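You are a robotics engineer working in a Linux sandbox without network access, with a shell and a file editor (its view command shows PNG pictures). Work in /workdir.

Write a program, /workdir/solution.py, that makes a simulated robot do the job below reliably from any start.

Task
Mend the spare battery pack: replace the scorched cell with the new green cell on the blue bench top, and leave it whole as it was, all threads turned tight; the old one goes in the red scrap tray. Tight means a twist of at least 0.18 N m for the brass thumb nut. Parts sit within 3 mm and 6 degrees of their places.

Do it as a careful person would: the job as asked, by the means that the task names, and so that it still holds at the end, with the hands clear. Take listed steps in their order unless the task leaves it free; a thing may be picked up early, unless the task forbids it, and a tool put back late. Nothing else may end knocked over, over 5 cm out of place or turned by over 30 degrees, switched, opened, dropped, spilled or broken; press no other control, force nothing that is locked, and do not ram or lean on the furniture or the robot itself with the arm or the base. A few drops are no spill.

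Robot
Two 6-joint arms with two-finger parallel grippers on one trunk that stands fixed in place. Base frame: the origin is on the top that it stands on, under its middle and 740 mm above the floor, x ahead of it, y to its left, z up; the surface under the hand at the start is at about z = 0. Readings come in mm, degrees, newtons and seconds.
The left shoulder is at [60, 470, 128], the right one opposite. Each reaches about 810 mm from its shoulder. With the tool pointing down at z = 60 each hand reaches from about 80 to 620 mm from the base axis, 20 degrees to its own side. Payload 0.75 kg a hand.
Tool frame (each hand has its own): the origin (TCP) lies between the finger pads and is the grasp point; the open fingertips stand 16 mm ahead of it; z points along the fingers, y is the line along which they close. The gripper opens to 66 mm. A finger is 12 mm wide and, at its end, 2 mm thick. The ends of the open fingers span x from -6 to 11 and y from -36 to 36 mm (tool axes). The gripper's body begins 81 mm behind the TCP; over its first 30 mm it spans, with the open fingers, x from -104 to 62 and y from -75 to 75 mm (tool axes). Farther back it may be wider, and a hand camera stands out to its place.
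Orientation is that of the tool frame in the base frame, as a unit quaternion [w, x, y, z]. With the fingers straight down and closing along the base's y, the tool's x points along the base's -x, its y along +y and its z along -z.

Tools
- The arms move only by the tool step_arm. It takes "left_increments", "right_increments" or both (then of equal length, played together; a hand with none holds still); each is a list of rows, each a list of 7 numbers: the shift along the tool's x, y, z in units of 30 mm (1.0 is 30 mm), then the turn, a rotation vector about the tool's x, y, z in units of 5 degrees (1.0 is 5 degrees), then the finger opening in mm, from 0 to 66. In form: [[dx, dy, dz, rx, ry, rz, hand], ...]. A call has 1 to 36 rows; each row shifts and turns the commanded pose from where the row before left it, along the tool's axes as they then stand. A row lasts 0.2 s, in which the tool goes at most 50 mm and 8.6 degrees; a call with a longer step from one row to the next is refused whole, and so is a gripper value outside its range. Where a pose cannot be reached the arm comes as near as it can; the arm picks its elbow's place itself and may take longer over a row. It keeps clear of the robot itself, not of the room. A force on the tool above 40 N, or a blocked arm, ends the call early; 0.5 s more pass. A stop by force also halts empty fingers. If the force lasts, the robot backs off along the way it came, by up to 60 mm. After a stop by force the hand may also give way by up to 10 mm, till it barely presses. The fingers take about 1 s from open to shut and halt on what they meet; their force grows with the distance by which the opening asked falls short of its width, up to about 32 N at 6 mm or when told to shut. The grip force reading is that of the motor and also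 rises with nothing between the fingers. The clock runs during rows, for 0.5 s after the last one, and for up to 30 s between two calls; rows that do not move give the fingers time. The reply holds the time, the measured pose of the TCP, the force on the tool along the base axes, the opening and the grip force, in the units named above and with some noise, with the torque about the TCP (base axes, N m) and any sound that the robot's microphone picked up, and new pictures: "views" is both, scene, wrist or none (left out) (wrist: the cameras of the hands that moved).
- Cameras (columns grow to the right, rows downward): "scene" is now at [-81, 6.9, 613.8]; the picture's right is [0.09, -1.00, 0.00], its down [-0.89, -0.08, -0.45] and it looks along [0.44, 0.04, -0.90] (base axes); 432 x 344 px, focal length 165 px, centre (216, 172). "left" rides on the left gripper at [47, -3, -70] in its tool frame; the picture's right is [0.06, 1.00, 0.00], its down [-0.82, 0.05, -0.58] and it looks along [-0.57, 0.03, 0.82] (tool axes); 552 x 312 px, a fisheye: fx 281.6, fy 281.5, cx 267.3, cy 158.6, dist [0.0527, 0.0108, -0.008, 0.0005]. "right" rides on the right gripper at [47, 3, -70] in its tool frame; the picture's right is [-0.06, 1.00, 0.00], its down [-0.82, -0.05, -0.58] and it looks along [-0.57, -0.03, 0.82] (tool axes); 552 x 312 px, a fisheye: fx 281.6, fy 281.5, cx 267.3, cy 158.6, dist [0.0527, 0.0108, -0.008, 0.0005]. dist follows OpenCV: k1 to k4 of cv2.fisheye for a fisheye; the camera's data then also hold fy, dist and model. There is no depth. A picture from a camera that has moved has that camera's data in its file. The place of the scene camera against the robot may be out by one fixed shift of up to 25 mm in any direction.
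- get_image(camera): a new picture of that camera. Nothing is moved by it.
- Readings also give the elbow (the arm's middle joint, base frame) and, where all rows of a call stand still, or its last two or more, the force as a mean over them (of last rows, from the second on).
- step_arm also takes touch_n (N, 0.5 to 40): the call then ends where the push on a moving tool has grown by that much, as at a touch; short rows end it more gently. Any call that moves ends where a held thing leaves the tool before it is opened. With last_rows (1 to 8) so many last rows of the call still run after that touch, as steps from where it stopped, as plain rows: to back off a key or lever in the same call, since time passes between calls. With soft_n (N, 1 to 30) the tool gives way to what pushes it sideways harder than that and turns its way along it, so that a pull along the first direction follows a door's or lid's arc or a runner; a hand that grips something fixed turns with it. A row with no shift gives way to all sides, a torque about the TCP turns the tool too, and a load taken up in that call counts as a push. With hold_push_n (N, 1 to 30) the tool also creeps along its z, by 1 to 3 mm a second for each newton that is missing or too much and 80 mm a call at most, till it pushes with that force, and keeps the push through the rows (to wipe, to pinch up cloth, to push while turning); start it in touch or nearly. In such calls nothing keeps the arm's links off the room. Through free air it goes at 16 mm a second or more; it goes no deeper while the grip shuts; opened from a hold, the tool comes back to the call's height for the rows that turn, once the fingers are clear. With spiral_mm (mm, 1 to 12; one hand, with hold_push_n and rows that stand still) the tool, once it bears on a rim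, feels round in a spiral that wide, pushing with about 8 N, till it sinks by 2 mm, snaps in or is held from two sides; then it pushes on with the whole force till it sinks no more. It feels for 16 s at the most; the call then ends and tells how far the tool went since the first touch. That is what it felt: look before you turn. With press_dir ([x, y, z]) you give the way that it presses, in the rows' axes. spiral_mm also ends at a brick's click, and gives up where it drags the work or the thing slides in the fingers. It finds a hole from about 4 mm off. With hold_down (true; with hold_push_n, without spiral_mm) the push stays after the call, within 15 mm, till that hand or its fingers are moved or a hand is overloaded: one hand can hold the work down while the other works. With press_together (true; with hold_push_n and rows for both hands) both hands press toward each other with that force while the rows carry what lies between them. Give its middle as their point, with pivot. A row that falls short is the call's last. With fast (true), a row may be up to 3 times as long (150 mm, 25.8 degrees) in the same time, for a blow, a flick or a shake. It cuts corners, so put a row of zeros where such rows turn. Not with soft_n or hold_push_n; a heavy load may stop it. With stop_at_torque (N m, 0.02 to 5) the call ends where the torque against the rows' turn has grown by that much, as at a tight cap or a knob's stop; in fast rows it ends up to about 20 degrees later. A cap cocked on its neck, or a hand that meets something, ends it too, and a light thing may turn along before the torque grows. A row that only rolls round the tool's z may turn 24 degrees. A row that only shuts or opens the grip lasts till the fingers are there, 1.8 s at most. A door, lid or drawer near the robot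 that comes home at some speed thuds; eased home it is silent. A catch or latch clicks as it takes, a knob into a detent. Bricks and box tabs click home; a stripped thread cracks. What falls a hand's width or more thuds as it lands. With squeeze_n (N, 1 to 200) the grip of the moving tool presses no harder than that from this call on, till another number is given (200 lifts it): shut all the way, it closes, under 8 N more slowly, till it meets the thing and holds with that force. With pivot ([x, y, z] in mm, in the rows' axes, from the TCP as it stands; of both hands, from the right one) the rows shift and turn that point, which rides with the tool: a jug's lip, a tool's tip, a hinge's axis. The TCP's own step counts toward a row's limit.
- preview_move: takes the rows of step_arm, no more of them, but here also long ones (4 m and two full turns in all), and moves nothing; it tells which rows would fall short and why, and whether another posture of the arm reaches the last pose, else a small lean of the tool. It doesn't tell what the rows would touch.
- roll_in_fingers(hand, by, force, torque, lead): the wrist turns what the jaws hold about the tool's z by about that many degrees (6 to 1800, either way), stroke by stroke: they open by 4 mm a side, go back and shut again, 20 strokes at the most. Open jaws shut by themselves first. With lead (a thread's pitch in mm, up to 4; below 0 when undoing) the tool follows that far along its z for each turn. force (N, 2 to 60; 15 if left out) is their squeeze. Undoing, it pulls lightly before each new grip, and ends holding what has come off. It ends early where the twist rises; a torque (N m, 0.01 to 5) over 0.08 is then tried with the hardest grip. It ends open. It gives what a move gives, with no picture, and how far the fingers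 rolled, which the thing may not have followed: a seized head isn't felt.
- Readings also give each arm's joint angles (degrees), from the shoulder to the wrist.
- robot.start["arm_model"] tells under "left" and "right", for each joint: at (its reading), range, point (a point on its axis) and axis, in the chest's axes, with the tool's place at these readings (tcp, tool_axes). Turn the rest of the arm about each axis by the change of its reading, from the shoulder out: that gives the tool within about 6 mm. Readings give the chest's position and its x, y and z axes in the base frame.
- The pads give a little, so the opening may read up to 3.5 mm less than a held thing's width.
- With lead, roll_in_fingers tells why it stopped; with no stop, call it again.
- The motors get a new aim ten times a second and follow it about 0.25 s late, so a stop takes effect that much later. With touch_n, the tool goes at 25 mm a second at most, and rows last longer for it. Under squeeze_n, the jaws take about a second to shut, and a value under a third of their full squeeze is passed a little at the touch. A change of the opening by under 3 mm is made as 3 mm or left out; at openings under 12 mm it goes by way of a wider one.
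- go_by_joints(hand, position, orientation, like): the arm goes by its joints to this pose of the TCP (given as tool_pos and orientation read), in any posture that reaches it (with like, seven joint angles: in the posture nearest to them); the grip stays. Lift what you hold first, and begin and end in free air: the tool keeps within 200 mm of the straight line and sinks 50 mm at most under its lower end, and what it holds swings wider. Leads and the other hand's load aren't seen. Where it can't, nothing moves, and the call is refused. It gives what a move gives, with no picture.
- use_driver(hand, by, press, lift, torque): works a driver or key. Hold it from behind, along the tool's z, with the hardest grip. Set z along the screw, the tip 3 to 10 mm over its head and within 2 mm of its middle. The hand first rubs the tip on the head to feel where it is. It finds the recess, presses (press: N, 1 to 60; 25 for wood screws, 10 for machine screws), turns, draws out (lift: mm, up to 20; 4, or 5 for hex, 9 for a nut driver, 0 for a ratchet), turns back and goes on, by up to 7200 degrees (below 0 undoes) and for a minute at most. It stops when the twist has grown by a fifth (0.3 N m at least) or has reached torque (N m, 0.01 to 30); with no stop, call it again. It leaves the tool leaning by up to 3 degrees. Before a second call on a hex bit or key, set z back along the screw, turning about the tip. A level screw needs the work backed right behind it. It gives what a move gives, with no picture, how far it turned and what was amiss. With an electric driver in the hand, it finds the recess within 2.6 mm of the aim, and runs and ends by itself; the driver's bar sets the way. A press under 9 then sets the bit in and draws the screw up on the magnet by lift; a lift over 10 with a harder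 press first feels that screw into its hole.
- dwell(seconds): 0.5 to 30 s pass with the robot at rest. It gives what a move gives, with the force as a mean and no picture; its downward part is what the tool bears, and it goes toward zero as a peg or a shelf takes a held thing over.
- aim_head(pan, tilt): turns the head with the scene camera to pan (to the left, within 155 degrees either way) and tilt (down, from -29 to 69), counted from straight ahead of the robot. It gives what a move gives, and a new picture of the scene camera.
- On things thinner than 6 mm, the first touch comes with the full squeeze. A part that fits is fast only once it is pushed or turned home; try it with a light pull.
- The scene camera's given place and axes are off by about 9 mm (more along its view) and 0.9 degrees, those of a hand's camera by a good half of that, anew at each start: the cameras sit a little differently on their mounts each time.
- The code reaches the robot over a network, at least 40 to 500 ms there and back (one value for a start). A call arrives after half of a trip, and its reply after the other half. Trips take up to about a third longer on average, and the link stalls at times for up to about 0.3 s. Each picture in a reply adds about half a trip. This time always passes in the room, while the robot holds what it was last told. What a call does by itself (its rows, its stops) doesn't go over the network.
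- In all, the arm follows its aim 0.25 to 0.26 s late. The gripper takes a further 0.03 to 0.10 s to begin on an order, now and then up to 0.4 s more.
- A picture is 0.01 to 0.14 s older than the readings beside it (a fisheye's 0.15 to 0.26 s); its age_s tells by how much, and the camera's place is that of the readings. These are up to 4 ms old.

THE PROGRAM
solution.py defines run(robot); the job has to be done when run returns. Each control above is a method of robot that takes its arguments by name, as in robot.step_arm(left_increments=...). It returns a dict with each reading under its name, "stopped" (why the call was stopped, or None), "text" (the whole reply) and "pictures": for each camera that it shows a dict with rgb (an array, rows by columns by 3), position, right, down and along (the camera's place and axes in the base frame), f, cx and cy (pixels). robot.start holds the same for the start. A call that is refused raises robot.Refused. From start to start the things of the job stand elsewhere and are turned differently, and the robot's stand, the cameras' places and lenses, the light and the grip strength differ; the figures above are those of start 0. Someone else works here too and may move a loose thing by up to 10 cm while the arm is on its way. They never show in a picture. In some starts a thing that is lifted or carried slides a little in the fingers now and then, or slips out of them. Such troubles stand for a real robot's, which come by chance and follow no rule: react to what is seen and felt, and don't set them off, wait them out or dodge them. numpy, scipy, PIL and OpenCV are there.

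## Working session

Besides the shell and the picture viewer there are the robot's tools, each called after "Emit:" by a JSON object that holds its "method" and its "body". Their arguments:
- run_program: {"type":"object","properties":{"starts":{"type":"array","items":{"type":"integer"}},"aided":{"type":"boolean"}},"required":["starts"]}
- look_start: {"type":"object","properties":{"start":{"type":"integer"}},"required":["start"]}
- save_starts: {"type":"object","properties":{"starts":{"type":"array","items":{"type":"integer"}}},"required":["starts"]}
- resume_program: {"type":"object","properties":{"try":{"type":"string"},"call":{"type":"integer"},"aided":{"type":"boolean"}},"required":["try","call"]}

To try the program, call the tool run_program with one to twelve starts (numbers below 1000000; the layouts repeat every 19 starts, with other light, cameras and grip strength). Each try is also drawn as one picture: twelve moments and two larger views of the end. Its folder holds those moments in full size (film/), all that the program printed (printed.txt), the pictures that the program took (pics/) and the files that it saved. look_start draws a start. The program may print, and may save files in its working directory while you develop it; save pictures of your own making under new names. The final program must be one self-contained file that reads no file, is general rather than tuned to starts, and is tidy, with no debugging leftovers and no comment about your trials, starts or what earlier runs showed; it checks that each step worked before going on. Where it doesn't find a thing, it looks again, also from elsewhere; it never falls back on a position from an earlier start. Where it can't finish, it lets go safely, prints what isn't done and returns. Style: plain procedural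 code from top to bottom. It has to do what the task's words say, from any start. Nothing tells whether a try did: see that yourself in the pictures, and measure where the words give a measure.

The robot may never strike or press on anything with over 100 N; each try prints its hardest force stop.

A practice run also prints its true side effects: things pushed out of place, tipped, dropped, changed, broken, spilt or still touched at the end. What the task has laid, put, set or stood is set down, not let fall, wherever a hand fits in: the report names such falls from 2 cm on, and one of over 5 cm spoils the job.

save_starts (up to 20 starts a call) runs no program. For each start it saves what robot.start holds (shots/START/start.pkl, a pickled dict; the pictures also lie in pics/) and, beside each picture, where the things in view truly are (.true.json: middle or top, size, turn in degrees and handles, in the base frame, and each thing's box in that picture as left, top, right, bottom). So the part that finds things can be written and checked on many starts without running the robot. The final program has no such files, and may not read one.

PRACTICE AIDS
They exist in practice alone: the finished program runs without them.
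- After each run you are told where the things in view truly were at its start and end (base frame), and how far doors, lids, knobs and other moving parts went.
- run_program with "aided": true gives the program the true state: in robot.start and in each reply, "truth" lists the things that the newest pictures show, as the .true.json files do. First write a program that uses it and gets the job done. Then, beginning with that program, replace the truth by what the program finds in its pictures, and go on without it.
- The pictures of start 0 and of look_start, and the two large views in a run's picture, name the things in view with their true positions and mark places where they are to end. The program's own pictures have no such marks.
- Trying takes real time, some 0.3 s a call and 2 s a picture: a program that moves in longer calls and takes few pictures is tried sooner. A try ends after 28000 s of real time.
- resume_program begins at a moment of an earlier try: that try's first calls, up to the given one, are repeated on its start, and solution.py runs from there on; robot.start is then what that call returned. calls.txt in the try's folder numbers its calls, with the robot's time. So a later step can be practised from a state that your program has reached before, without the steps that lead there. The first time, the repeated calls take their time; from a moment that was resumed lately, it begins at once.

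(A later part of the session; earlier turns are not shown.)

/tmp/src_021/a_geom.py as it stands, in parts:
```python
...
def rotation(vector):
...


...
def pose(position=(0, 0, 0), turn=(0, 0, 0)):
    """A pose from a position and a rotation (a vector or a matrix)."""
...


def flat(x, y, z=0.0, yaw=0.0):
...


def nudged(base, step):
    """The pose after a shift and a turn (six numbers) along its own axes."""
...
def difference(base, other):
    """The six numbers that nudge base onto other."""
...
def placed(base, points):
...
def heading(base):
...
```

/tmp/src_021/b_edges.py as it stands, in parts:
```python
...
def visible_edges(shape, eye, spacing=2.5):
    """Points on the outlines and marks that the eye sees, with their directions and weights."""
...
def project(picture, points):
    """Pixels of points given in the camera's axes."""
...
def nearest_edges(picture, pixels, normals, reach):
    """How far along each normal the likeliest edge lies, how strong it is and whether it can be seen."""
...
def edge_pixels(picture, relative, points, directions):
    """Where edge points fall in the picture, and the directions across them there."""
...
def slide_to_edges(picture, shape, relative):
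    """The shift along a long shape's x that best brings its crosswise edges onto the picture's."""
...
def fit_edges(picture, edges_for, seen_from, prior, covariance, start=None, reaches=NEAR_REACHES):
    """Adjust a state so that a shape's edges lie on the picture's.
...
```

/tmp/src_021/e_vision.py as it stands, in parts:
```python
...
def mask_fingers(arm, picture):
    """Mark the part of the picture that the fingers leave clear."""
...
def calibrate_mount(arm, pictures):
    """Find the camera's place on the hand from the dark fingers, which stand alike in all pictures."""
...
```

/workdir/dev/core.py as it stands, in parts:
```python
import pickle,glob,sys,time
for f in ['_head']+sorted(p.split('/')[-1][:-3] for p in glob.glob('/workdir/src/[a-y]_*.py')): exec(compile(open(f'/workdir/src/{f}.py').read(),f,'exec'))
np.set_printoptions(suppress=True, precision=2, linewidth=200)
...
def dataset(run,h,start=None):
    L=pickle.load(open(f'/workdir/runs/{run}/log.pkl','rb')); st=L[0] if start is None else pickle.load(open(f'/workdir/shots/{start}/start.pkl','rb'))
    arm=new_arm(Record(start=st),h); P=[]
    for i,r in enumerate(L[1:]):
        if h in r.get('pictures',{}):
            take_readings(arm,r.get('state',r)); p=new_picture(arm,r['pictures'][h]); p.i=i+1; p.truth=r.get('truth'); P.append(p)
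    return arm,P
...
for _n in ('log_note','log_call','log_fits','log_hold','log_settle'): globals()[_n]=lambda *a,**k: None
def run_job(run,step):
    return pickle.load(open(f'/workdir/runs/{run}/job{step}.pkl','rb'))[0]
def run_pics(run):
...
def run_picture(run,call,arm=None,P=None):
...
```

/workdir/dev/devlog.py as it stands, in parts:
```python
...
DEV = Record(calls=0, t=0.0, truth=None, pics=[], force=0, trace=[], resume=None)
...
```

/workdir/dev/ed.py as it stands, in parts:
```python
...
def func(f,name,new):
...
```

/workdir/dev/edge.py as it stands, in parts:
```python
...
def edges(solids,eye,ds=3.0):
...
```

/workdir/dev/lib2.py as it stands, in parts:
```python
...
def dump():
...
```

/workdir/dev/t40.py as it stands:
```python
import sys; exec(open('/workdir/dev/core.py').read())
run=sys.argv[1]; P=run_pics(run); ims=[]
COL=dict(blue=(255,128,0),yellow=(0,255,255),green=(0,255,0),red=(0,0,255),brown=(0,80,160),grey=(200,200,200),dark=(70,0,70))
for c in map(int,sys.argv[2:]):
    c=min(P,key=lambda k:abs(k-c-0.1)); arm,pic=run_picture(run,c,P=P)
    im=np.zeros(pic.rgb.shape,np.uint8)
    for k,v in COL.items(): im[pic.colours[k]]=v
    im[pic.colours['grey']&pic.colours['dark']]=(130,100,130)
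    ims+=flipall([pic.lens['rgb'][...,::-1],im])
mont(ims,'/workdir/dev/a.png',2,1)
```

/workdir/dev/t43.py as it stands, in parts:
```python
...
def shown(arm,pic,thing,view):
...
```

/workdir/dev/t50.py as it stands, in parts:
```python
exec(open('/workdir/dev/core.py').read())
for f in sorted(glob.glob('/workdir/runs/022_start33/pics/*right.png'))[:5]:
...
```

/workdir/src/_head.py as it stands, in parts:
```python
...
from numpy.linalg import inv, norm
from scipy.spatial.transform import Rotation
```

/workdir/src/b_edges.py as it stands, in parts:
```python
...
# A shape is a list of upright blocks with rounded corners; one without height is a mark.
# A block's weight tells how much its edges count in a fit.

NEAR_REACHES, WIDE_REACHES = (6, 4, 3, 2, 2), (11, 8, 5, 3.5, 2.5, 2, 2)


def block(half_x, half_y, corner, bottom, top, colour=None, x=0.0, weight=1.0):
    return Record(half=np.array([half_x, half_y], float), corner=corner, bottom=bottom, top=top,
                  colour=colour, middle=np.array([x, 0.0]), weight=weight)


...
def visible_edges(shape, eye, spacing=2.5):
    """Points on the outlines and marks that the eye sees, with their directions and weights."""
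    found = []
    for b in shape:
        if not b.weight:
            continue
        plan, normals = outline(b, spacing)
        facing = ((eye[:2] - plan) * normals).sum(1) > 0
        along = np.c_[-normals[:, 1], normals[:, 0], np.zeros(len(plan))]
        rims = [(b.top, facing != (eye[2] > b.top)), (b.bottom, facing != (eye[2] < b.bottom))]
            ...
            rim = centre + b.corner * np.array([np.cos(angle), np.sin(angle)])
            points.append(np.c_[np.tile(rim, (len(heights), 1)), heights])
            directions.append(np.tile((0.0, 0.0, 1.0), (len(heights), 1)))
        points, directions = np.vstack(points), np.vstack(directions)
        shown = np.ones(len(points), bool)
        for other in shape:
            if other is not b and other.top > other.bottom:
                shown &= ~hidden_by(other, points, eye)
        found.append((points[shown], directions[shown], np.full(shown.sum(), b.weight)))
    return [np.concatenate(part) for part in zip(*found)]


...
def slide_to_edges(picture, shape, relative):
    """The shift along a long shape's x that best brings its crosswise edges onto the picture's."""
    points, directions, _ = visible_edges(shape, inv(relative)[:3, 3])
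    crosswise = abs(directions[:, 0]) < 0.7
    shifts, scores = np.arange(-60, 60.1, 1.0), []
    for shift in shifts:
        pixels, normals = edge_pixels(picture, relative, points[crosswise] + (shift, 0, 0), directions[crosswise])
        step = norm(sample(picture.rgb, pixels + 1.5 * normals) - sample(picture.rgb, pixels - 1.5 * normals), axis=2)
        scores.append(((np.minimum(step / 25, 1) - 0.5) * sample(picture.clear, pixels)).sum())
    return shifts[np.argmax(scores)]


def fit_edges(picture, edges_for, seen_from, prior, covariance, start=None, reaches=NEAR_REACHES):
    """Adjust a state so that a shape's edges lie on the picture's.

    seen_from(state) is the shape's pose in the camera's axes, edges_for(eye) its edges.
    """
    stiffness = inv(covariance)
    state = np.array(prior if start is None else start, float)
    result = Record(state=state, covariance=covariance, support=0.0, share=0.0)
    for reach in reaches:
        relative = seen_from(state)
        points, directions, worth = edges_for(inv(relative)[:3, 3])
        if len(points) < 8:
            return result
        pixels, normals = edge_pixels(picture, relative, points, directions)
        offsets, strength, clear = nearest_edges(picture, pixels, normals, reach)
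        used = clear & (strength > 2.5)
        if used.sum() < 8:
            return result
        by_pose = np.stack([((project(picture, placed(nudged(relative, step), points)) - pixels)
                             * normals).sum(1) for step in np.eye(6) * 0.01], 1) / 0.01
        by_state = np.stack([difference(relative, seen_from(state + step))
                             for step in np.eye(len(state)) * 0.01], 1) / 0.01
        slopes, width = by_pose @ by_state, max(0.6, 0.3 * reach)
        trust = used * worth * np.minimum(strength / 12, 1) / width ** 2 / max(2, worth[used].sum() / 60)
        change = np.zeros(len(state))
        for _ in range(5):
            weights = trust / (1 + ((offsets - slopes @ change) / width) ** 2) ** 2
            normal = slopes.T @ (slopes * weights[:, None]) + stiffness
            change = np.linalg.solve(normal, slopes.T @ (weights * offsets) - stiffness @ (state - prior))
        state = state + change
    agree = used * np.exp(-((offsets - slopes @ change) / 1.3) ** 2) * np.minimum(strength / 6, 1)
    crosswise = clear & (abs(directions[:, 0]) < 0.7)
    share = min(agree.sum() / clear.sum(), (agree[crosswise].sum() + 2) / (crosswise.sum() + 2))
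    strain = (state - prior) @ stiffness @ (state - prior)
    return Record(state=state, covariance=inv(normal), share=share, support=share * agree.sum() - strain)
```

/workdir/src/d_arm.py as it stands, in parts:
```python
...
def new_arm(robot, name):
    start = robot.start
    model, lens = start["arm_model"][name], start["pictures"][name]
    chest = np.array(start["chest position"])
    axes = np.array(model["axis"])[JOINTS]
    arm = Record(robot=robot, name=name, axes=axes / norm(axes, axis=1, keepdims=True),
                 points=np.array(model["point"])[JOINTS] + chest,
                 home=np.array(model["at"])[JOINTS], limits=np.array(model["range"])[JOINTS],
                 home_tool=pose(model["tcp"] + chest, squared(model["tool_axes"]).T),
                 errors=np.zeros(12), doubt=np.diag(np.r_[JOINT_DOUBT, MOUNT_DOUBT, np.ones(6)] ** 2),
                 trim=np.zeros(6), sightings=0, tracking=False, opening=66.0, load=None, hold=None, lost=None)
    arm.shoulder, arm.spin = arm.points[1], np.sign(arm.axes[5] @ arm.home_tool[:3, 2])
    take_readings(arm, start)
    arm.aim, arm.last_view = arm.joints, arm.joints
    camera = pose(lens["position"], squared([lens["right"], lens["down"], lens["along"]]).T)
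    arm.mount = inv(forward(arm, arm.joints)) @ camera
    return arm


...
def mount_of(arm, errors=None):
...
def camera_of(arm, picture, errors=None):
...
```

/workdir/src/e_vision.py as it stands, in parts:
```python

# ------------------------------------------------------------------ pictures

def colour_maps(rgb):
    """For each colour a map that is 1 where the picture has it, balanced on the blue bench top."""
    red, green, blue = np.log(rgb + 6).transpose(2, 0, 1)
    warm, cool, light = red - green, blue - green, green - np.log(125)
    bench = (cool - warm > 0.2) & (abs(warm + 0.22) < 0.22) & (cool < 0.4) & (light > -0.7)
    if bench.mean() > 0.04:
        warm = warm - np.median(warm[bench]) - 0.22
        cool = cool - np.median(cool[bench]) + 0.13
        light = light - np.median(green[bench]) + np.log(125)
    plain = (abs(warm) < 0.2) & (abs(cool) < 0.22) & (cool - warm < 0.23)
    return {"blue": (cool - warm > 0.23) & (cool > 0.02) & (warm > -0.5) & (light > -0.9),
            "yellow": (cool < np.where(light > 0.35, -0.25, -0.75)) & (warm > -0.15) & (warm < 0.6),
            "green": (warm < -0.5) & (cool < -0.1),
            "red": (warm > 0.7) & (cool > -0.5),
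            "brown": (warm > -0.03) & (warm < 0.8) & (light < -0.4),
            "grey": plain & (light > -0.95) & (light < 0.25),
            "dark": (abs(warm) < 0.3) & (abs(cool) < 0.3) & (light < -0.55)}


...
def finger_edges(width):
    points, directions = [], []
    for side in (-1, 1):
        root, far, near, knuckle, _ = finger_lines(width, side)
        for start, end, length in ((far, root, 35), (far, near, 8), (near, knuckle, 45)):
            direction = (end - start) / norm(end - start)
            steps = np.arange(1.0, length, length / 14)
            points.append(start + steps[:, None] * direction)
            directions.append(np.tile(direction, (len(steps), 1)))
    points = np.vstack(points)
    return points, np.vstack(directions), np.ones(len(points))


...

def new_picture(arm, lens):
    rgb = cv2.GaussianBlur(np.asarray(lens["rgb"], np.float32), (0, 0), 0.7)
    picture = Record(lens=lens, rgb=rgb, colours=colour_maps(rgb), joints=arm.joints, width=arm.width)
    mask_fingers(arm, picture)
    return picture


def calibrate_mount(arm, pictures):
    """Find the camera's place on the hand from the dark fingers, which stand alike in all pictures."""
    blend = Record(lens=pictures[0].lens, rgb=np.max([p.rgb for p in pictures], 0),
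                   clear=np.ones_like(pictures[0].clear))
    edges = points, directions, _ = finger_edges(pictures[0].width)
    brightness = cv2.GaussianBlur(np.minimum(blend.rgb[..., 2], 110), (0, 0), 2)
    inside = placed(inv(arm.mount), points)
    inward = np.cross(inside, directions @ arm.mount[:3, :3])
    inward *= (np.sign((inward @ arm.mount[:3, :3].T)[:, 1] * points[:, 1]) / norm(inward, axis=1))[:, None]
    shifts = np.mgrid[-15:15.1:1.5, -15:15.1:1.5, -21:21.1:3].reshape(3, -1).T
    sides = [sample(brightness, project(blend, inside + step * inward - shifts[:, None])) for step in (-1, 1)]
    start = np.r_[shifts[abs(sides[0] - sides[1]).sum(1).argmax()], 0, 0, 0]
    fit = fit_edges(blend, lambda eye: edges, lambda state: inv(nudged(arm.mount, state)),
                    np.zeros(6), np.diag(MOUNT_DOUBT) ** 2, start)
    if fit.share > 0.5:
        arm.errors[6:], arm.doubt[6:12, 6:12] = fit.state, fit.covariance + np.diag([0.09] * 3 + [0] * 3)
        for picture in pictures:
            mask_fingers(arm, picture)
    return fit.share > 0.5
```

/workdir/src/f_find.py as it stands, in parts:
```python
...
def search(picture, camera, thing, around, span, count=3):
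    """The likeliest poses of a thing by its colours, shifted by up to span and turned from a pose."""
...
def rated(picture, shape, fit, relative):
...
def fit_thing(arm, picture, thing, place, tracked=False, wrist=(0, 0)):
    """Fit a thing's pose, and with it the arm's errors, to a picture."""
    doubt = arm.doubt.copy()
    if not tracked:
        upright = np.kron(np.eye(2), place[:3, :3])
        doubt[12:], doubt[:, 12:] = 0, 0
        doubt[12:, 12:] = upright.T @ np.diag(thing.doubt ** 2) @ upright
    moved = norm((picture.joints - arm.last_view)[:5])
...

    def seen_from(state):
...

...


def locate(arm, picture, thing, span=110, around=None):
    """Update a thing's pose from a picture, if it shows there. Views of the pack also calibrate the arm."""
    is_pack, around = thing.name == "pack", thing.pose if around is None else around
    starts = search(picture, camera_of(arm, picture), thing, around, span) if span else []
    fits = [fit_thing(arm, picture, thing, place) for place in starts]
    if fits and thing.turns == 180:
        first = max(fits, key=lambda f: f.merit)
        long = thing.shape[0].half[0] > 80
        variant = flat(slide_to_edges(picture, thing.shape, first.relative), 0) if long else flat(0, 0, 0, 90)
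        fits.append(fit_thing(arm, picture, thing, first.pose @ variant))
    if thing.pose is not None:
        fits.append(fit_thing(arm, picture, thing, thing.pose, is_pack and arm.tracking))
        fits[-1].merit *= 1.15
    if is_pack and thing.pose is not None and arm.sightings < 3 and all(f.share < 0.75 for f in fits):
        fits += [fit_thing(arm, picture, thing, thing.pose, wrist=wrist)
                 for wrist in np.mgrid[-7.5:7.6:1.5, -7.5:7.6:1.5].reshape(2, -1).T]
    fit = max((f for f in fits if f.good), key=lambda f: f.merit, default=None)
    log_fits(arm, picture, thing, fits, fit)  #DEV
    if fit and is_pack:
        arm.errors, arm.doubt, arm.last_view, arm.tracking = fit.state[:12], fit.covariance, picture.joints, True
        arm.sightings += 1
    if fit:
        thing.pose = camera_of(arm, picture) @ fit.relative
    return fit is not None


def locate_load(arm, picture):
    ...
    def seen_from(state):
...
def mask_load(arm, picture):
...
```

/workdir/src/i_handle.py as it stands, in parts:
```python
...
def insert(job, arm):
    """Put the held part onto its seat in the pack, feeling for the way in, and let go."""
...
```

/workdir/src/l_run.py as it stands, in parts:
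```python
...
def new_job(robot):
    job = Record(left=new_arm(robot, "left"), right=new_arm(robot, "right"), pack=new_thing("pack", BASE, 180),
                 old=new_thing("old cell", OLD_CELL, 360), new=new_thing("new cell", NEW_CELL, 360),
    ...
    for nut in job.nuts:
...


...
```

View /workdir/dev/a.png

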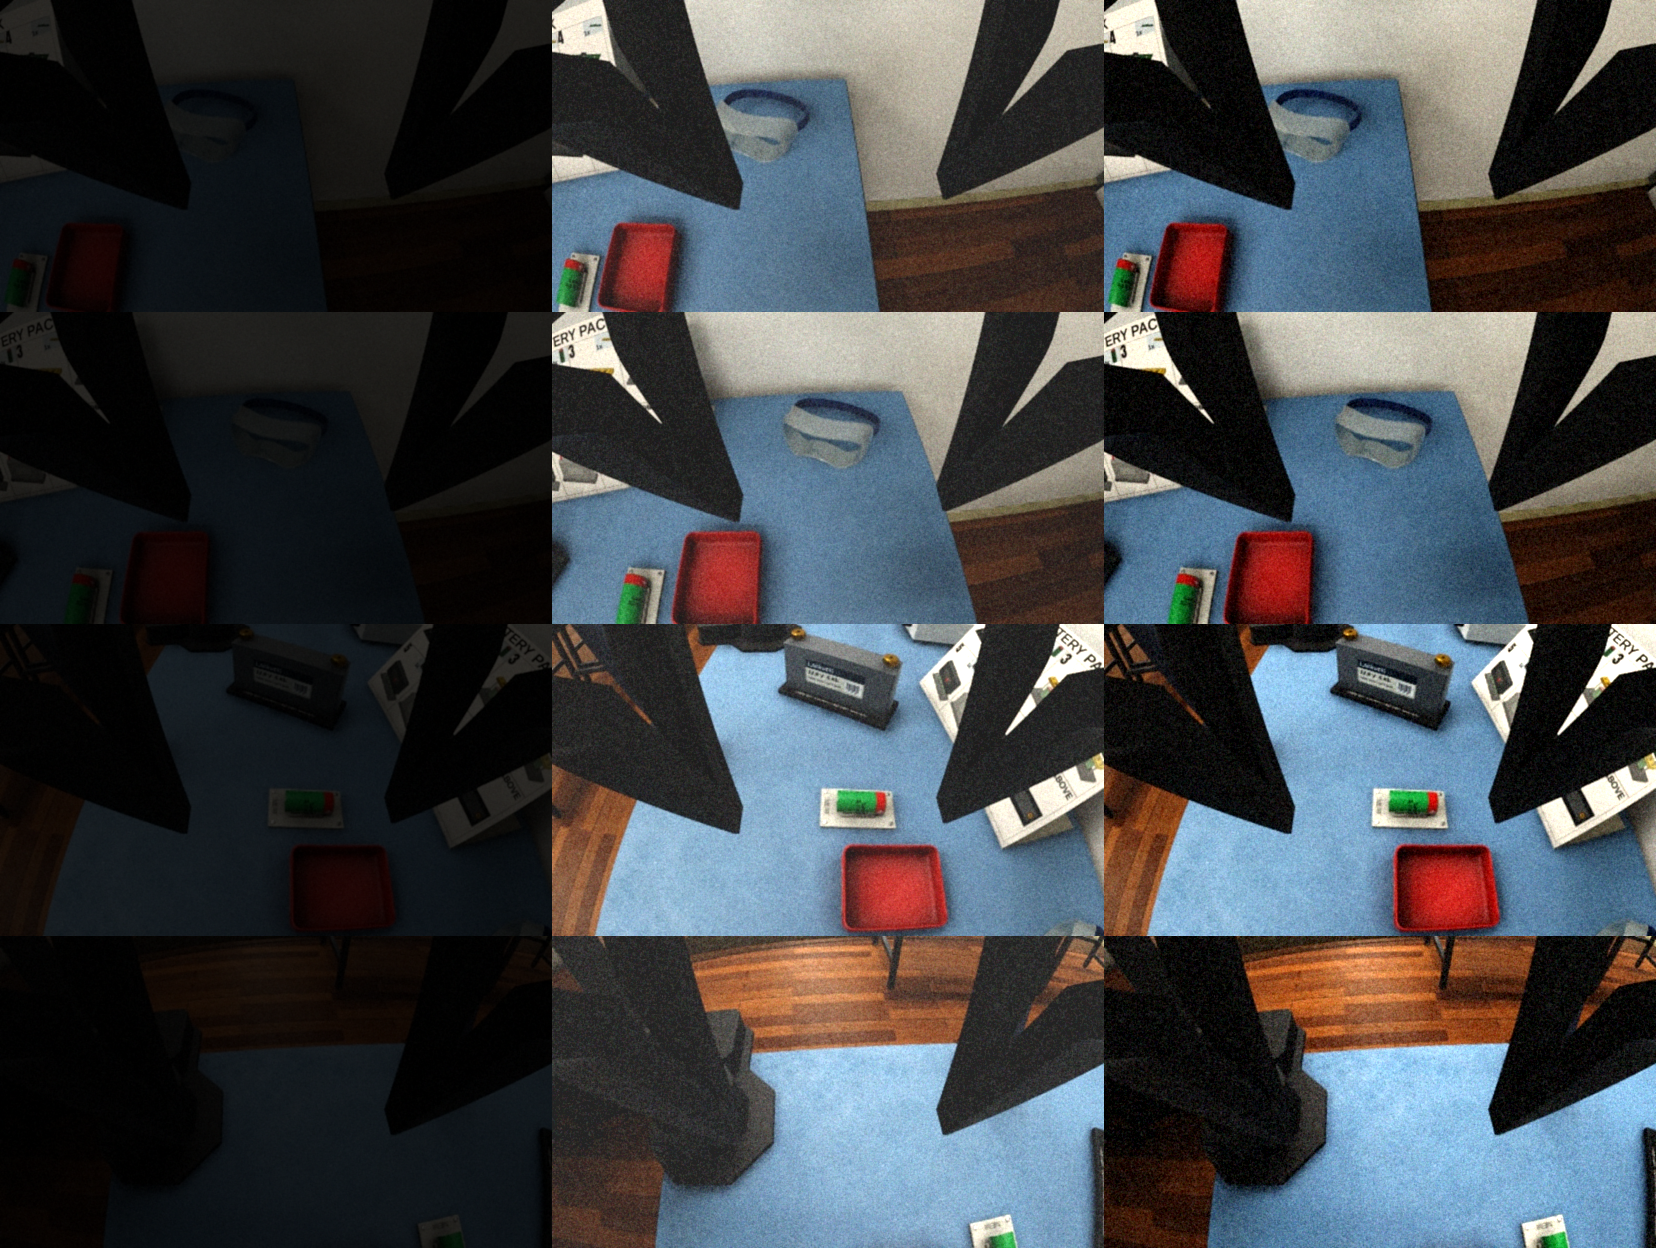

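```bash
cd /workdir && cp -r src /workdir/dev/src_022 && cat dev/ed.py && cat > dev/reg.py <<'E'
# regression: refit every logged fit from its logged pose; store share/colour/support
import sys; exec(open('/workdir/dev/core.py').read().replace('/workdir/src/','/workdir/'+sys.argv[1]+'/'))
out={}
for run in sys.argv[3:]:
    P=run_pics(run); job=run_job(run,0); arms={'left':job.left,'right':job.right}
    for n,a in arms.items():
        if 'exposure_of' in globals():
            a.gain,a.cast=exposure_of(cv2.imread(f'/workdir/runs/{run}/pics/000_{n}.png')[...,::-1]),np.zeros(3)
    for c in sorted(P)[:260]:
        if not P[c].get('fits'): continue
        arm,pic=run_picture(run,c,arms[P[c]['name']],P)
        for k,(name,shape,rel,prior) in enumerate(P[c]['fits']):
            r=rel if rel is not None else prior
            if r is None: continue
            if name=='hold' or k and P[c]['fits'][0][0]!='hold': pass
            elif k:
                hs,hr=P[c]['fits'][0][1],P[c]['fits'][0][2]
                if hr is None: hr=P[c]['fits'][0][3]
                arm.load=Record(shape=hs); arm.hold=mount_of(arm)@hr; mask_load(arm,pic)
            for b in shape:
                if not hasattr(b,'loose'): b.loose=float(name=='pack' and 0<b.weight<=0.25 and b.half[0]!=16)
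            f=fit_edges(pic,lambda eye:visible_edges(shape,eye),lambda s:nudged(r,s),np.zeros(6),np.diag([1.5,1.5,1,.3,.3,.5])**2)
            rated(pic,shape,f,nudged(r,f.state))
            out[run,c,k]=(name,rel is not None,f.share,f.colour,f.support,bool(f.good),norm(f.state[:3]))
pickle.dump(out,open(sys.argv[2],'wb'))
E
cat > dev/regc.py <<'E'
import pickle,sys,numpy as np
a,b=[pickle.load(open(f,'rb')) for f in sys.argv[1:3]]
names=sorted({v[0] for v in a.values()})
for n in names:
    ks=[k for k in a if k in b and a[k][0]==n and '33' not in k[0]]
    if not ks: continue
    A=np.array([a[k][1:] for k in ks],float); B=np.array([b[k][1:] for k in ks],float)
    print(n,len(ks),'share',A[:,1].mean().round(3),B[:,1].mean().round(3),'p5',np.percentile(A[:,1],5).round(2),np.percentile(B[:,1],5).round(2),'colour',A[:,2].mean().round(3),B[:,2].mean().round(3),'good',A[:,4].sum(),B[:,4].sum(),'logged',A[:,0].sum())
for k in a:
    if k in b and a[k][5]!=b[k][5] and '33' not in k[0]: print(k,a[k][0],a[k][1],np.round(a[k][2:5],2),np.round(b[k][2:5],2),b[k][5])
ks=[k for k in a if k in b and '33' in k[0]]
if ks: print('33',len(ks),np.mean([a[k][2:6] for k in ks],0),np.mean([b[k][2:6] for k in ks],0))
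E
(time python3 dev/reg.py dev/src_022 dev/reg_a.pkl 022_start{19,20,25,28,33,35,37}) 2>&1 | tail -5
```

```text
def sub(f,a,b):
    f=f if '/' in f else '/workdir/src/'+f+'.py'
    s=open(f).read(); assert s.count(a)==1,(f,a,s.count(a)); open(f,'w').write(s.replace(a,b))
def func(f,name,new):
    import re
    f=f if '/' in f else '/workdir/src/'+f+'.py'
    s=open(f).read(); m=re.search(r'^def '+name+r'\(.*?(?=^\S|\Z)',s.replace('\ndef '+name+'(','\ndef '+name+'('),re.S|re.M)
    i=m.start(); j=re.compile(r'^\S',re.M).search(s,s.index('\n',i)+1); j=j.start() if j else len(s)
    new=new.strip('\n'); open(f,'w').write((s[:i]+(new+'\n\n\n' if new else '')+s[j:]).rstrip('\n')+'\n')

real	2m18.807s
user	2m15.062s
sys	0m2.547s
```

```bash
cd /workdir && cat > dev/e3.py <<'E'
import sys; sys.path.insert(0,'/workdir/dev'); from ed import *
sub('b_edges','''# A block's weight tells how much its edges count in a fit.

NEAR_REACHES, WIDE_REACHES = (6, 4, 3, 2, 2), (11, 8, 5, 3.5, 2.5, 2, 2)
''','''# A block's weight tells how much its edges count in a fit; loose blocks shift and turn together within their play.

NEAR_REACHES, WIDE_REACHES = (6, 4, 3, 2, 2), (11, 8, 5, 3.5, 2.5, 2, 2)
PLAY = np.array([0.7, 0.7, 0.4])
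''')
sub('b_edges','''middle=np.array([x, 0.0]), weight=weight)''','''middle=np.array([x, 0.0]), weight=weight, loose=False)''')
func('b_edges','lifted','''
def lifted(shape, height, x=0.0, weight=1.0, loose=False):
    return [Record(**{**vars(b), "bottom": b.bottom + height, "top": b.top + height, "middle": b.middle + (x, 0),
                      "weight": b.weight * weight, "loose": loose}) for b in shape]
''')
sub('b_edges','''with their directions and weights."""''','''with their directions, weights and looseness."""''')
sub('b_edges','''np.full(shown.sum(), b.weight)))''','''np.full(shown.sum(), b.weight),
                      np.full(shown.sum(), bool(b.loose))))''')
sub('b_edges','''    points, directions, _ = visible_edges(shape, inv(relative)[:3, 3])
    crosswise''','''    points, directions, *_ = visible_edges(shape, inv(relative)[:3, 3])
    crosswise''')
func('b_edges','fit_edges','''
def fit_edges(picture, edges_for, seen_from, prior, covariance, start=None, reaches=NEAR_REACHES):
    """Adjust a state so that a shape's edges lie on the picture's.

    seen_from(state) is the shape's pose in the camera's axes, edges_for(eye) its edges.
    """
    stiffness = block_diag(inv(covariance), np.diag(PLAY ** -2))
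    state, play = np.array(prior if start is None else start, float), np.zeros(3)
    result = Record(state=state, covariance=covariance, support=0.0, share=0.0)
    for reach in reaches:
        relative = seen_from(state)
        points, directions, worth, loose = edges_for(inv(relative)[:3, 3])
        if len(points) < 8:
            return result
        points = np.where(loose[:, None], placed(flat(*play[:2], 0, play[2]), points), points)
        pixels, normals = edge_pixels(picture, relative, points, directions)
        offsets, strength, clear = nearest_edges(picture, pixels, normals, reach)
        used = clear & (strength > 2.5)
        if used.sum() < 8:
            return result
        by_pose = np.stack([((project(picture, placed(nudged(relative, step), points)) - pixels)
                             * normals).sum(1) for step in np.eye(6) * 0.01], 1) / 0.01
        by_state = np.stack([difference(relative, seen_from(state + step))
                             for step in np.eye(len(state)) * 0.01], 1) / 0.01
        slopes = np.c_[by_pose @ by_state, by_pose[:, [0, 1, 5]] * loose[:, None]]
        width, change = max(0.6, 0.3 * reach), np.zeros(len(stiffness))
        trust = used * worth * np.minimum(strength / 12, 1) / width ** 2 / max(2, worth[used].sum() / 60)
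        for _ in range(5):
            weights = trust / (1 + ((offsets - slopes @ change) / width) ** 2) ** 2
            normal = slopes.T @ (slopes * weights[:, None]) + stiffness
            change = np.linalg.solve(normal, slopes.T @ (weights * offsets) - stiffness @ np.r_[state - prior, play])
        state, play = state + change[:-3], play + change[-3:]
    agree = used * np.exp(-((offsets - slopes @ change) / 1.3) ** 2) * np.minimum(strength / 6, 1)
    crosswise = clear & (abs(directions[:, 0]) < 0.7)
    share = min(agree.sum() / clear.sum(), (agree[crosswise].sum() + 2) / (crosswise.sum() + 2))
    strain = np.r_[state - prior, play] @ stiffness @ np.r_[state - prior, play]
    return Record(state=state, covariance=inv(normal)[:-3, :-3], share=share, support=share * agree.sum() - strain)
''')
sub('_head','from scipy.spatial','from scipy.linalg import block_diag\nfrom scipy.spatial')
sub('e_vision','np.ones(len(points))\n','np.ones(len(points)), np.zeros(len(points), bool)\n')
sub('e_vision','edges = points, directions, _ = ','edges = points, directions, *_ = ')
func('e_vision','colour_maps','''
def exposure_of(rgb):
    """The gain that makes up for a dark camera."""
    return float(np.clip(150 / (np.percentile(rgb[..., 1], 90) + 1), 1, 12))


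def tints(logs):
    """How much redder and bluer than green each pixel is, and how much lighter than the bench top."""
    red, green, blue = logs.transpose(2, 0, 1)
    return red - green, blue - green, green - BENCH_TINT[1]


def balanced(arm, rgb):
    """The picture's logarithm, with the light and the camera's colour cast judged from the blue bench top."""
    rgb = cv2.GaussianBlur(np.asarray(rgb, np.float32), (0, 0), 0.7 * arm.gain ** 0.3)
    logs = np.log(rgb * arm.gain + 6) + arm.cast
    warm, cool, light = tints(logs)
    bench = (cool - warm > 0.2) & (abs(warm + 0.22) < 0.22) & (cool < 0.4) & (light > -0.7)
    if bench.mean() > 0.04:
        correction = BENCH_TINT - np.median(logs[bench], 0)
        logs, arm.cast = logs + correction, arm.cast + correction * bench.mean()
    return logs.astype(np.float32)


def colour_maps(logs):
    """For each colour a map that is 1 where the picture has it."""
    warm, cool, light = tints(logs)
    plain = (abs(warm) < 0.2) & (abs(cool) < 0.22) & (cool - warm < 0.23)
    return {"blue": (cool - warm > 0.23) & (cool > 0.02) & (warm > -0.5) & (light > -0.9),
            "yellow": (cool < np.where(light > 0.35, -0.25, -0.75)) & (warm > -0.15) & (warm < 0.6),
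            "green": (warm < -0.5) & (cool < -0.1),
            "red": (warm > 0.7) & (cool > -0.5),
            "brown": (warm > -0.03) & (warm < 0.8) & (light < -0.4),
            "grey": plain & (light > -0.95) & (light < 0.25),
            "dark": (abs(warm) < 0.3) & (abs(cool) < 0.3) & (light < -0.55)}
''')
sub('e_vision','# ------------------------------------------------------------------ pictures\n','# ------------------------------------------------------------------ pictures\n\nBENCH_TINT = np.log(125) + np.array([-0.22, 0, 0.13])\n\n')
func('e_vision','new_picture','''
def new_picture(arm, lens):
    logs = balanced(arm, lens["rgb"])
    picture = Record(lens=lens, rgb=np.exp(logs) - 6, colours=colour_maps(logs), joints=arm.joints, width=arm.width)
    mask_fingers(arm, picture)
    return picture
''')
sub('d_arm','''                 trim=np.zeros(6), sightings=0, tracking=False, opening=66.0, load=None, hold=None, lost=None)''','''                 gain=exposure_of(lens["rgb"]), cast=np.zeros(3), sightings=0, trim=np.zeros(6), opening=66.0,
                 load=None, hold=None, lost=None)''')
E
python3 dev/e3.py && sed -i 's/^def run_job(run,step):/def run_job(run,step):\n    return patch_job(run,pickle.load(open(f"\/workdir\/runs\/{run}\/job{step}.pkl","rb"))[0])\ndef patch_job(run,job):\n    for a in (job.left,job.right):\n        if not hasattr(a,"gain") and "exposure_of" in globals(): a.gain,a.cast=exposure_of(cv2.imread(f"\/workdir\/runs\/{run}\/pics\/000_{a.name}.png")[...,::-1]),np.zeros(3)\n    return job\ndef run_job0(run,step):/' dev/core.py && (time python3 dev/reg.py src dev/reg_b.pkl 022_start{19,20,25,28,33,35,37}) 2>&1 | tail -5; python3 dev/regc.py dev/reg_a.pkl dev/reg_b.pkl
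```

```text
real	2m26.650s
user	2m20.750s
sys	0m6.016s
board 24 share 0.858 0.859 p5 0.75 0.75 colour 0.862 0.861 good 24.0 24.0 logged 24.0
hold 395 share 0.843 0.842 p5 0.67 0.66 colour 0.826 0.826 good 386.0 386.0 logged 391.0
hood 27 share 0.947 0.95 p5 0.9 0.91 colour 0.975 0.974 good 27.0 27.0 logged 27.0
new cell 52 share 0.772 0.773 p5 0.64 0.64 colour 0.782 0.783 good 52.0 52.0 logged 52.0
nut 155 share 0.738 0.74 p5 0.46 0.46 colour 0.991 0.991 good 131.0 131.0 logged 132.0
old cell 40 share 0.692 0.686 p5 0.54 0.53 colour 0.434 0.441 good 36.0 37.0 logged 30.0
pack 400 share 0.764 0.837 p5 0.45 0.61 colour 0.845 0.844 good 361.0 385.0 logged 368.0
scrap tray 25 share 0.861 0.861 p5 0.72 0.72 colour 0.8 0.816 good 25.0 25.0 logged 25.0
spacer 24 share 0.959 0.959 p5 0.93 0.92 colour 0.983 0.984 good 24.0 24.0 logged 24.0
('022_start20', 302, 1) old cell False [ 0.62  0.4  44.79] [ 0.65  0.43 48.52] True
('022_start28', 647, 0) pack False [ 0.4   0.91 75.1 ] [  0.82   0.91 286.59] True
('022_start35', 476, 0) pack False [ 0.45  0.92 25.18] [ 0.68  0.92 65.5 ] True
('022_start35', 637, 0) pack True [  0.49   0.89 188.98] [  0.52   0.89 210.65] True
('022_start35', 664, 0) pack True [  0.48   0.9  178.75] [  0.83   0.9  378.79] True
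('022_start35', 686, 0) pack False [ 0.47  0.93 76.95] [  0.89   0.91 191.73] True
('022_start35', 691, 0) pack False [ 0.46  0.94 73.91] [  0.9    0.92 195.09] True
('022_start35', 697, 0) pack False [ 0.46  0.94 74.33] [  0.87   0.92 183.8 ] True
('022_start35', 703, 0) pack False [ 0.48  0.93 78.66] [  0.88   0.92 187.02] True
('022_start35', 708, 0) pack False [ 0.49  0.93 82.24] [  0.89   0.91 196.23] True
('022_start35', 714, 0) pack False [ 0.47  0.93 76.44] [  0.89   0.92 191.12] True
('022_start35', 719, 0) pack False [  0.49   0.95 186.65] [  0.75   0.95 324.49] True
('022_start35', 739, 0) pack False [  0.48   0.92 109.17] [  0.86   0.89 243.41] True
('022_start35', 745, 0) pack False [ 0.46  0.94 72.51] [  0.88   0.92 188.08] True
('022_start35', 750, 0) pack False [ 0.46  0.93 72.25] [  0.87   0.91 183.39] True
('022_start35', 755, 0) pack False [ 0.42  0.93 65.12] [  0.85   0.92 177.73] True
('022_start35', 760, 0) pack False [ 0.45  0.93 75.46] [  0.86   0.92 189.03] True
('022_start35', 765, 0) pack False [ 0.48  0.92 78.19] [  0.86   0.91 180.19] True
('022_start35', 786, 0) pack False [ 0.44  0.93 70.23] [  0.86   0.92 185.27] True
('022_start35', 792, 0) pack False [ 0.48  0.95 76.41] [  0.89   0.94 184.78] True
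('022_start35', 797, 0) pack False [ 0.47  0.92 77.92] [  0.86   0.91 189.52] True
('022_start35', 802, 0) pack False [ 0.46  0.92 73.37] [  0.86   0.92 178.45] True
('022_start35', 807, 0) pack False [ 0.47  0.93 78.15] [  0.86   0.9  183.46] True
('022_start35', 812, 0) pack False [ 0.44  0.93 69.99] [  0.85   0.92 175.6 ] True
('022_start37', 638, 0) pack False [ 0.47  0.91 54.38] [  0.76   0.91 134.17] True
33 121 [  0.32838544   0.10964641 101.58670902   0.2231405 ] [  0.48703273   0.29594742 139.76012862   0.3553719 ]
```

```bash
cd /workdir && python3 - <<'E'
import pickle,numpy as np
np.set_printoptions(suppress=True)
b=pickle.load(open('dev/reg_b.pkl','rb'))
for k,v in b.items():
    if '33' in k[0] and k[1]>60: continue
    if not v[5] or v[2]<0.58 or '33' in k[0]: print(k[0][4:],k[1:],v[0],v[1],np.round(v[2:5],2),v[5],round(v[6],1))
E
```

```text
start19 (7, 1) pack True [ 0.09 -0.31  4.64] False 0.7
start19 (246, 0) hold True [ 0.57  0.47 25.63] True 0.0
start19 (264, 0) hold True [ 0.66  0.39 37.48] False 0.5
start19 (278, 1) old cell False [ 0.39  0.38 16.74] False 1.5
start20 (7, 0) pack True [ 0.1  -0.31  1.78] False 1.3
start20 (305, 0) new cell True [ 0.52  0.69 35.51] True 0.3
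start20 (557, 1) pack False [ 0.38  1.   28.8 ] False 0.8
start25 (7, 0) pack True [ 0.04 -0.24  0.33] False 0.3
start25 (248, 0) hold True [ 0.54  0.48 22.63] True 0.1
start25 (265, 0) old cell False [ 0.58  0.33 42.39] False 0.4
start28 (7, 1) pack True [ 0.13 -0.22  8.69] False 0.5
start28 (271, 0) hold True [ 0.51  0.44 20.6 ] True 0.1
start28 (302, 1) old cell False [ 0.39  0.58 10.66] False 1.5
start28 (501, 1) pack False [0. 0. 0.] False 0.0
start28 (504, 1) pack False [0. 0. 0.] False 0.0
start28 (506, 1) pack False [0. 0. 0.] False 0.0
start28 (508, 1) pack False [0. 0. 0.] False 0.0
start28 (596, 0) hold True [ 0.59  1.   14.47] False 0.2
start28 (598, 0) hold True [ 0.56  1.   13.02] False 0.0
start28 (602, 0) hold True [ 0.58  1.   13.99] False 0.3
start28 (608, 0) hold True [ 0.57  1.   13.43] False 0.5
start28 (613, 0) pack True [ 0.52  0.89 93.99] True 0.2
start28 (669, 0) hold False [0.44 0.54 8.11] False 0.2
start28 (669, 1) pack False [0.14 0.36 3.36] False 0.3
start28 (671, 0) hold False [0.4  0.43 6.7 ] False 0.4
start28 (671, 1) pack False [0.22 0.35 7.65] False 0.9
start28 (673, 0) hold False [0.37 0.33 5.69] False 0.5
start28 (673, 1) pack False [0.23 0.26 7.84] False 0.7
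start28 (675, 0) hold False [0.34 0.27 4.79] False 0.6
start28 (675, 1) pack False [0.21 0.21 6.55] False 0.5
start33 (7, 0) pack True [ 0.08 -0.32  1.16] False 0.8
start33 (9, 0) pack True [  0.92   0.93 468.6 ] True 0.1
start33 (11, 0) pack True [  0.88   0.96 361.46] True 0.2
start33 (13, 0) pack True [  0.94   0.96 441.07] True 0.0
start33 (15, 0) pack True [  0.95   0.83 432.46] True 0.1
start33 (17, 0) pack True [  0.89   0.96 415.65] True 0.2
start33 (19, 0) pack True [  0.91   0.93 275.13] True 0.1
start33 (28, 0) pack False [ 0.37 -0.13 62.73] False 2.3
start33 (30, 0) pack False [ 0.51  0.28 92.73] False 2.5
start33 (32, 0) pack False [ 0.37  0.48 94.07] False 1.6
start33 (34, 0) pack False [ 0.33 -0.23 68.87] False 2.0
start33 (36, 0) pack False [ 0.23 -0.18 25.28] False 0.7
start33 (38, 0) pack False [ 0.25 -0.11 37.1 ] False 1.4
start33 (40, 0) pack False [ 0.23 -0.21 39.18] False 1.0
start33 (40, 1) pack False [ 0.23 -0.21 39.18] False 1.0
start33 (42, 0) pack False [ 0.25 -0.22 37.83] False 1.4
start33 (42, 1) pack False [ 0.25 -0.22 37.83] False 1.4
start33 (44, 0) pack False [ 0.52 -0.01 25.2 ] False 0.9
start33 (44, 1) pack False [ 0.52 -0.01 25.2 ] False 0.9
start33 (46, 0) pack False [ 0.26 -0.15 37.49] False 1.3
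start33 (46, 1) pack False [ 0.26 -0.15 37.49] False 1.3
start33 (48, 0) pack True [ 0.72  0.73 51.64] True 0.6
start33 (50, 0) pack False [ 0.38  0.13 81.33] False 3.3
start33 (52, 0) pack False [ 0.2   0.22 43.89] False 4.3
start33 (52, 1) pack False [ 0.2   0.22 43.89] False 4.3
start33 (54, 0) pack False [0. 0. 0.] False 0.0
start33 (54, 1) pack False [0. 0. 0.] False 0.0
start33 (56, 0) pack False [ 0.14  0.2  -0.87] False 5.0
start33 (56, 1) pack False [ 0.14  0.2  -0.87] False 5.0
start33 (58, 0) pack False [ 0.62  0.3  69.33] False 2.8
start33 (58, 1) pack False [ 0.62  0.3  69.33] False 2.8
start35 (7, 1) pack True [ 0.03 -0.32  0.34] False 0.4
start35 (249, 0) hold True [ 0.56  0.56 24.17] True 0.1
start35 (261, 0) old cell True [ 0.54  0.71 33.95] True 0.0
start35 (271, 0) old cell True [ 0.55  0.67 34.71] True 0.0
start35 (556, 0) nut False [ 0.   -0.33  0.  ] False 0.0
start35 (637, 0) pack True [  0.52   0.89 210.65] True 0.3
start37 (7, 1) pack True [ 0.05 -0.2   1.07] False 0.9
start37 (180, 0) nut False [ 0.46  1.   12.46] False 1.8
start37 (185, 0) nut False [ 0.49  1.   14.72] False 1.4
start37 (190, 0) nut False [ 0.51  1.   15.86] False 1.5
start37 (305, 0) hold True [ 0.56  0.58 24.07] True 0.1
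start37 (605, 0) pack True [ 0.56  0.9  68.42] True 0.1
start37 (607, 0) pack True [ 0.55  0.93 61.65] True 0.2
start37 (652, 0) nut False [ 0.43  1.   11.7 ] False 1.7
start37 (655, 0) nut True [ 0.57  1.   24.07] True 0.0
start37 (657, 0) nut False [0.34 1.   7.93] False 0.4
start37 (663, 0) nut False [ 0.48  1.   14.96] False 1.5
start37 (668, 0) nut False [ 0.46  1.   13.27] False 1.3
start37 (673, 0) nut False [ 0.45  1.   12.3 ] False 1.6
start37 (676, 0) nut True [ 0.53  1.   22.1 ] True 0.2
start37 (678, 0) nut False [0.35 1.   8.15] False 0.4
start37 (683, 0) nut False [ 0.46  1.   12.98] False 1.7
start37 (689, 0) nut False [ 0.48  1.   14.99] False 1.3
start37 (695, 0) nut False [ 0.44  1.   13.01] False 1.4
start37 (700, 0) nut False [ 0.48  1.   14.71] False 1.3
start37 (705, 0) nut False [ 0.48  1.   14.85] False 1.3
start37 (710, 0) nut False [ 0.46  1.   12.76] False 1.6
start37 (715, 0) nut False [ 0.47  1.   13.72] False 1.5
start37 (720, 0) nut True [ 0.5   1.   17.12] False 0.0
start37 (727, 0) nut False [ 0.46  1.   17.19] False 1.2
start37 (735, 0) nut False [ 0.52  1.   17.54] False 1.5
start37 (740, 0) nut False [ 0.5   1.   16.01] False 1.4
start37 (746, 0) nut False [ 0.51  1.   16.92] False 1.4
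start37 (751, 0) nut False [ 0.48  1.   15.02] False 1.2
start37 (756, 0) nut False [ 0.46  1.   13.62] False 1.3
```

```bash
cd /workdir && cat > dev/e4.py <<'E'
import sys; sys.path.insert(0,'/workdir/dev'); from ed import *
func('f_find','new_thing','''
def new_thing(name, shape, turns, seat=None, level=None):
    """turns: through how many degrees about the upright the thing has to be sought.

    seat is its pose in the pack when it is put on; spot is its pose there now, or None while it is off.
    level is the height at which it rests flat, if that is known; watcher is the arm that saw it last.
    """
    return Record(name=name, shape=shape, turns=turns, pose=None, seat=seat, spot=seat, level=level, watcher=None,
                  doubt=np.array([8, 8, 1.5, 0.6, 0.6, 4]), bad_grips=[])


def levelled(place, level):
    """The nearest pose that stands upright or lies flat at a height."""
    axis = place[:3, 2]
    wanted = axis * (0, 0, 1) if abs(axis[2]) > 0.7 else axis * (1, 1, 0)
    return pose((*place[:2, 3], level), rotation(np.degrees(np.cross(axis, wanted / norm(wanted)))) @ place[:3, :3])
''')
sub('f_find','''    doubt = arm.doubt.copy()
    if not tracked:
''','''    doubt = arm.doubt.copy()
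    if not tracked:
        place = place if thing.level is None else levelled(place, thing.level)
''')
func('f_find','locate','''
def locate(arm, picture, thing, span=110, around=None):
    """Update a thing's pose from a picture, if it shows there. Views of the pack also calibrate the arm."""
    is_pack, around = thing.name == "pack", thing.pose if around is None else around
    starts = search(picture, camera_of(arm, picture), thing, around, span) if span else []
    fits = [fit_thing(arm, picture, thing, place) for place in starts]
    if fits and thing.turns == 180:
        first = max(fits, key=lambda f: f.merit)
        long = thing.shape[0].half[0] > 80
        variant = flat(slide_to_edges(picture, thing.shape, first.relative), 0) if long else flat(0, 0, 0, 90)
        fits.append(fit_thing(arm, picture, thing, first.pose @ variant))
    if thing.pose is not None:
        fits.append(fit_thing(arm, picture, thing, thing.pose, is_pack and thing.watcher is arm))
        fits[-1].merit *= 1.4 if fits[-1].tracked else 1.15
    if is_pack and thing.pose is not None and arm.sightings < 3 and all(f.share < 0.75 for f in fits):
        fits += [fit_thing(arm, picture, thing, thing.pose, wrist=wrist)
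                 for wrist in np.mgrid[-7.5:7.6:1.5, -7.5:7.6:1.5].reshape(2, -1).T]
    fit = max((f for f in fits if f.good), key=lambda f: f.merit, default=None)
    log_fits(arm, picture, thing, fits, fit)  #DEV
    if fit and is_pack:
        arm.errors, arm.doubt, arm.last_view = fit.state[:12], fit.covariance, picture.joints
        arm.sightings += 1
    if fit:
        thing.pose, thing.watcher = camera_of(arm, picture) @ fit.relative, arm
    return fit
''')
E
python3 dev/e4.py; cat > dev/t51.py <<'E'
import sys; exec(open('/workdir/dev/core.py').read())
def fits_text(fits): return ' '.join('%.2f/%.2f/%d%s' % (f.share, f.colour, f.support, 't' if getattr(f, 'tracked', 0) else '') for f in sorted(fits, key=lambda f: -f.merit)[:3])
def log_fits(arm,pic,thing,fits,fit): print(arm.name,len(fits),fits_text(fits), None if fit is None else (fit.pose[:3,3].round(1),round(heading(fit.pose),1),fit.state[:6]))
run=sys.argv[1]; P=run_pics(run); job=run_job(run,0)
pack=new_thing('pack',job.pack.shape,180); pack.doubt=job.pack.doubt
for b in pack.shape: b.loose=0<b.weight<=0.25
for arm in (job.left,job.right):
    cs=[c for c in sorted(P) if P[c]['name']==arm.name and c<40]
    def get(c):
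        e=arm.errors; _,p=run_picture(run,c,arm,P); arm.errors=e; mask_fingers(arm,p); return p
    pics=[get(c) for c in cs[:3]]; print(arm.gain,calibrate_mount(arm,pics),arm.errors[6:],P[cs[4]]['errors'][6:])
    if pack.pose is None: any(locate(arm,p,pack,320,flat(190,130)) for p in pics)
    for c in cs[3:]:
        t=time.time(); locate(arm,get(c),pack); print('   ',round(time.time()-t,1))
E
python3 dev/t51.py 022_start33
```

```text
1.0 True [ 4.25 -8.38 -7.85  0.25  0.03 -0.56] [ 4.26 -8.4  -7.81  0.26  0.03 -0.56]
left 4 0.96/0.82/294 0.95/0.83/283 0.51/0.71/75 (array([268.1, 176.5,   0. ]), np.float64(-24.9), array([-0.36, -0.06,  0.05,  1.95,  0.58,  0.7 ]))
left 5 0.92/0.93/466t 0.92/0.93/469 0.92/0.93/469 (array([264.5, 177.2,   0. ]), np.float64(-26.1), array([-0.67, -0.17,  0.2 ,  2.05,  0.48, -0.9 ]))
    2.1
left 5 0.87/0.96/352t 0.87/0.96/357 0.88/0.96/356 (array([264.1, 177.6,   0. ]), np.float64(-25.5), array([-0.76, -0.37,  0.36,  2.34,  0.62, -0.52]))
    1.7
left 5 0.94/0.96/438t 0.94/0.95/440 0.94/0.95/438 (array([263. , 179.1,   0. ]), np.float64(-25.1), array([-0.69, -0.46,  0.52,  2.28,  0.92, -0.08]))
    1.7
left 5 0.95/0.83/432t 0.95/0.83/432 0.95/0.83/432 (array([262.9, 179. ,  -0. ]), np.float64(-25.1), array([-0.78, -0.53,  0.48,  2.4 ,  0.9 , -0.08]))
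    1.6
left 5 0.89/0.96/414t 0.89/0.96/413 0.88/0.96/410 (array([262.9, 179. ,  -0. ]), np.float64(-25.0), array([-0.63, -0.43,  0.43,  2.37,  0.94,  0.04]))
    1.7
left 5 0.90/0.93/270t 0.89/0.93/270 0.89/0.93/269 (array([262.9, 179. ,   0. ]), np.float64(-25.1), array([-0.64, -0.41,  0.42,  2.38,  0.93,  0.08]))
    1.9
5.0 True [ 1.27 -1.14  5.2  -0.33  0.05 -0.16] [ 1.19 -1.06  5.25 -0.27  0.07 -0.12]
right 5 0.75/0.45/269 0.70/0.42/236 0.53/0.34/133 (array([261.4, 172.7,  -0. ]), np.float64(-23.4), array([ 0.06, -0.37, -0.14, -0.84, -0.48, -1.02]))
    1.6
right 5 0.79/0.33/196 0.79/0.33/196 0.48/0.41/81t (array([266.3, 178.9,   0. ]), np.float64(-24.4), array([ 0.83, -0.21,  0.27, -1.98, -1.31,  0.78]))
    1.6
right 5 0.80/0.51/320t 0.80/0.50/317 0.80/0.50/317 (array([267.5, 178.8,   0. ]), np.float64(-24.4), array([ 0.91, -0.2 ,  0.41, -1.96, -1.64,  0.78]))
    1.7
right 5 0.79/0.43/341t 0.79/0.42/338 0.50/0.38/131 (array([268.3, 179.9,   0. ]), np.float64(-24.6), array([ 1.16, -0.13,  0.14, -2.2 , -1.81,  1.47]))
    1.7
right 5 0.82/0.28/238t 0.82/0.29/239 0.82/0.29/238 (array([268.5, 180.1,   0. ]), np.float64(-24.6), array([ 1.2 , -0.11,  0.2 , -2.2 , -1.85,  1.53]))
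    1.6
right 5 0.78/0.46/326t 0.77/0.45/324 0.77/0.44/325 (array([268.4, 180. ,   0. ]), np.float64(-24.6), array([ 1.2 , -0.07,  0.15, -2.19, -1.84,  1.5 ]))
    1.7
```

```bash
cd /workdir && python3 dev/t40.py 022_start33 24 28 32 36
```

```text
(no output)
```

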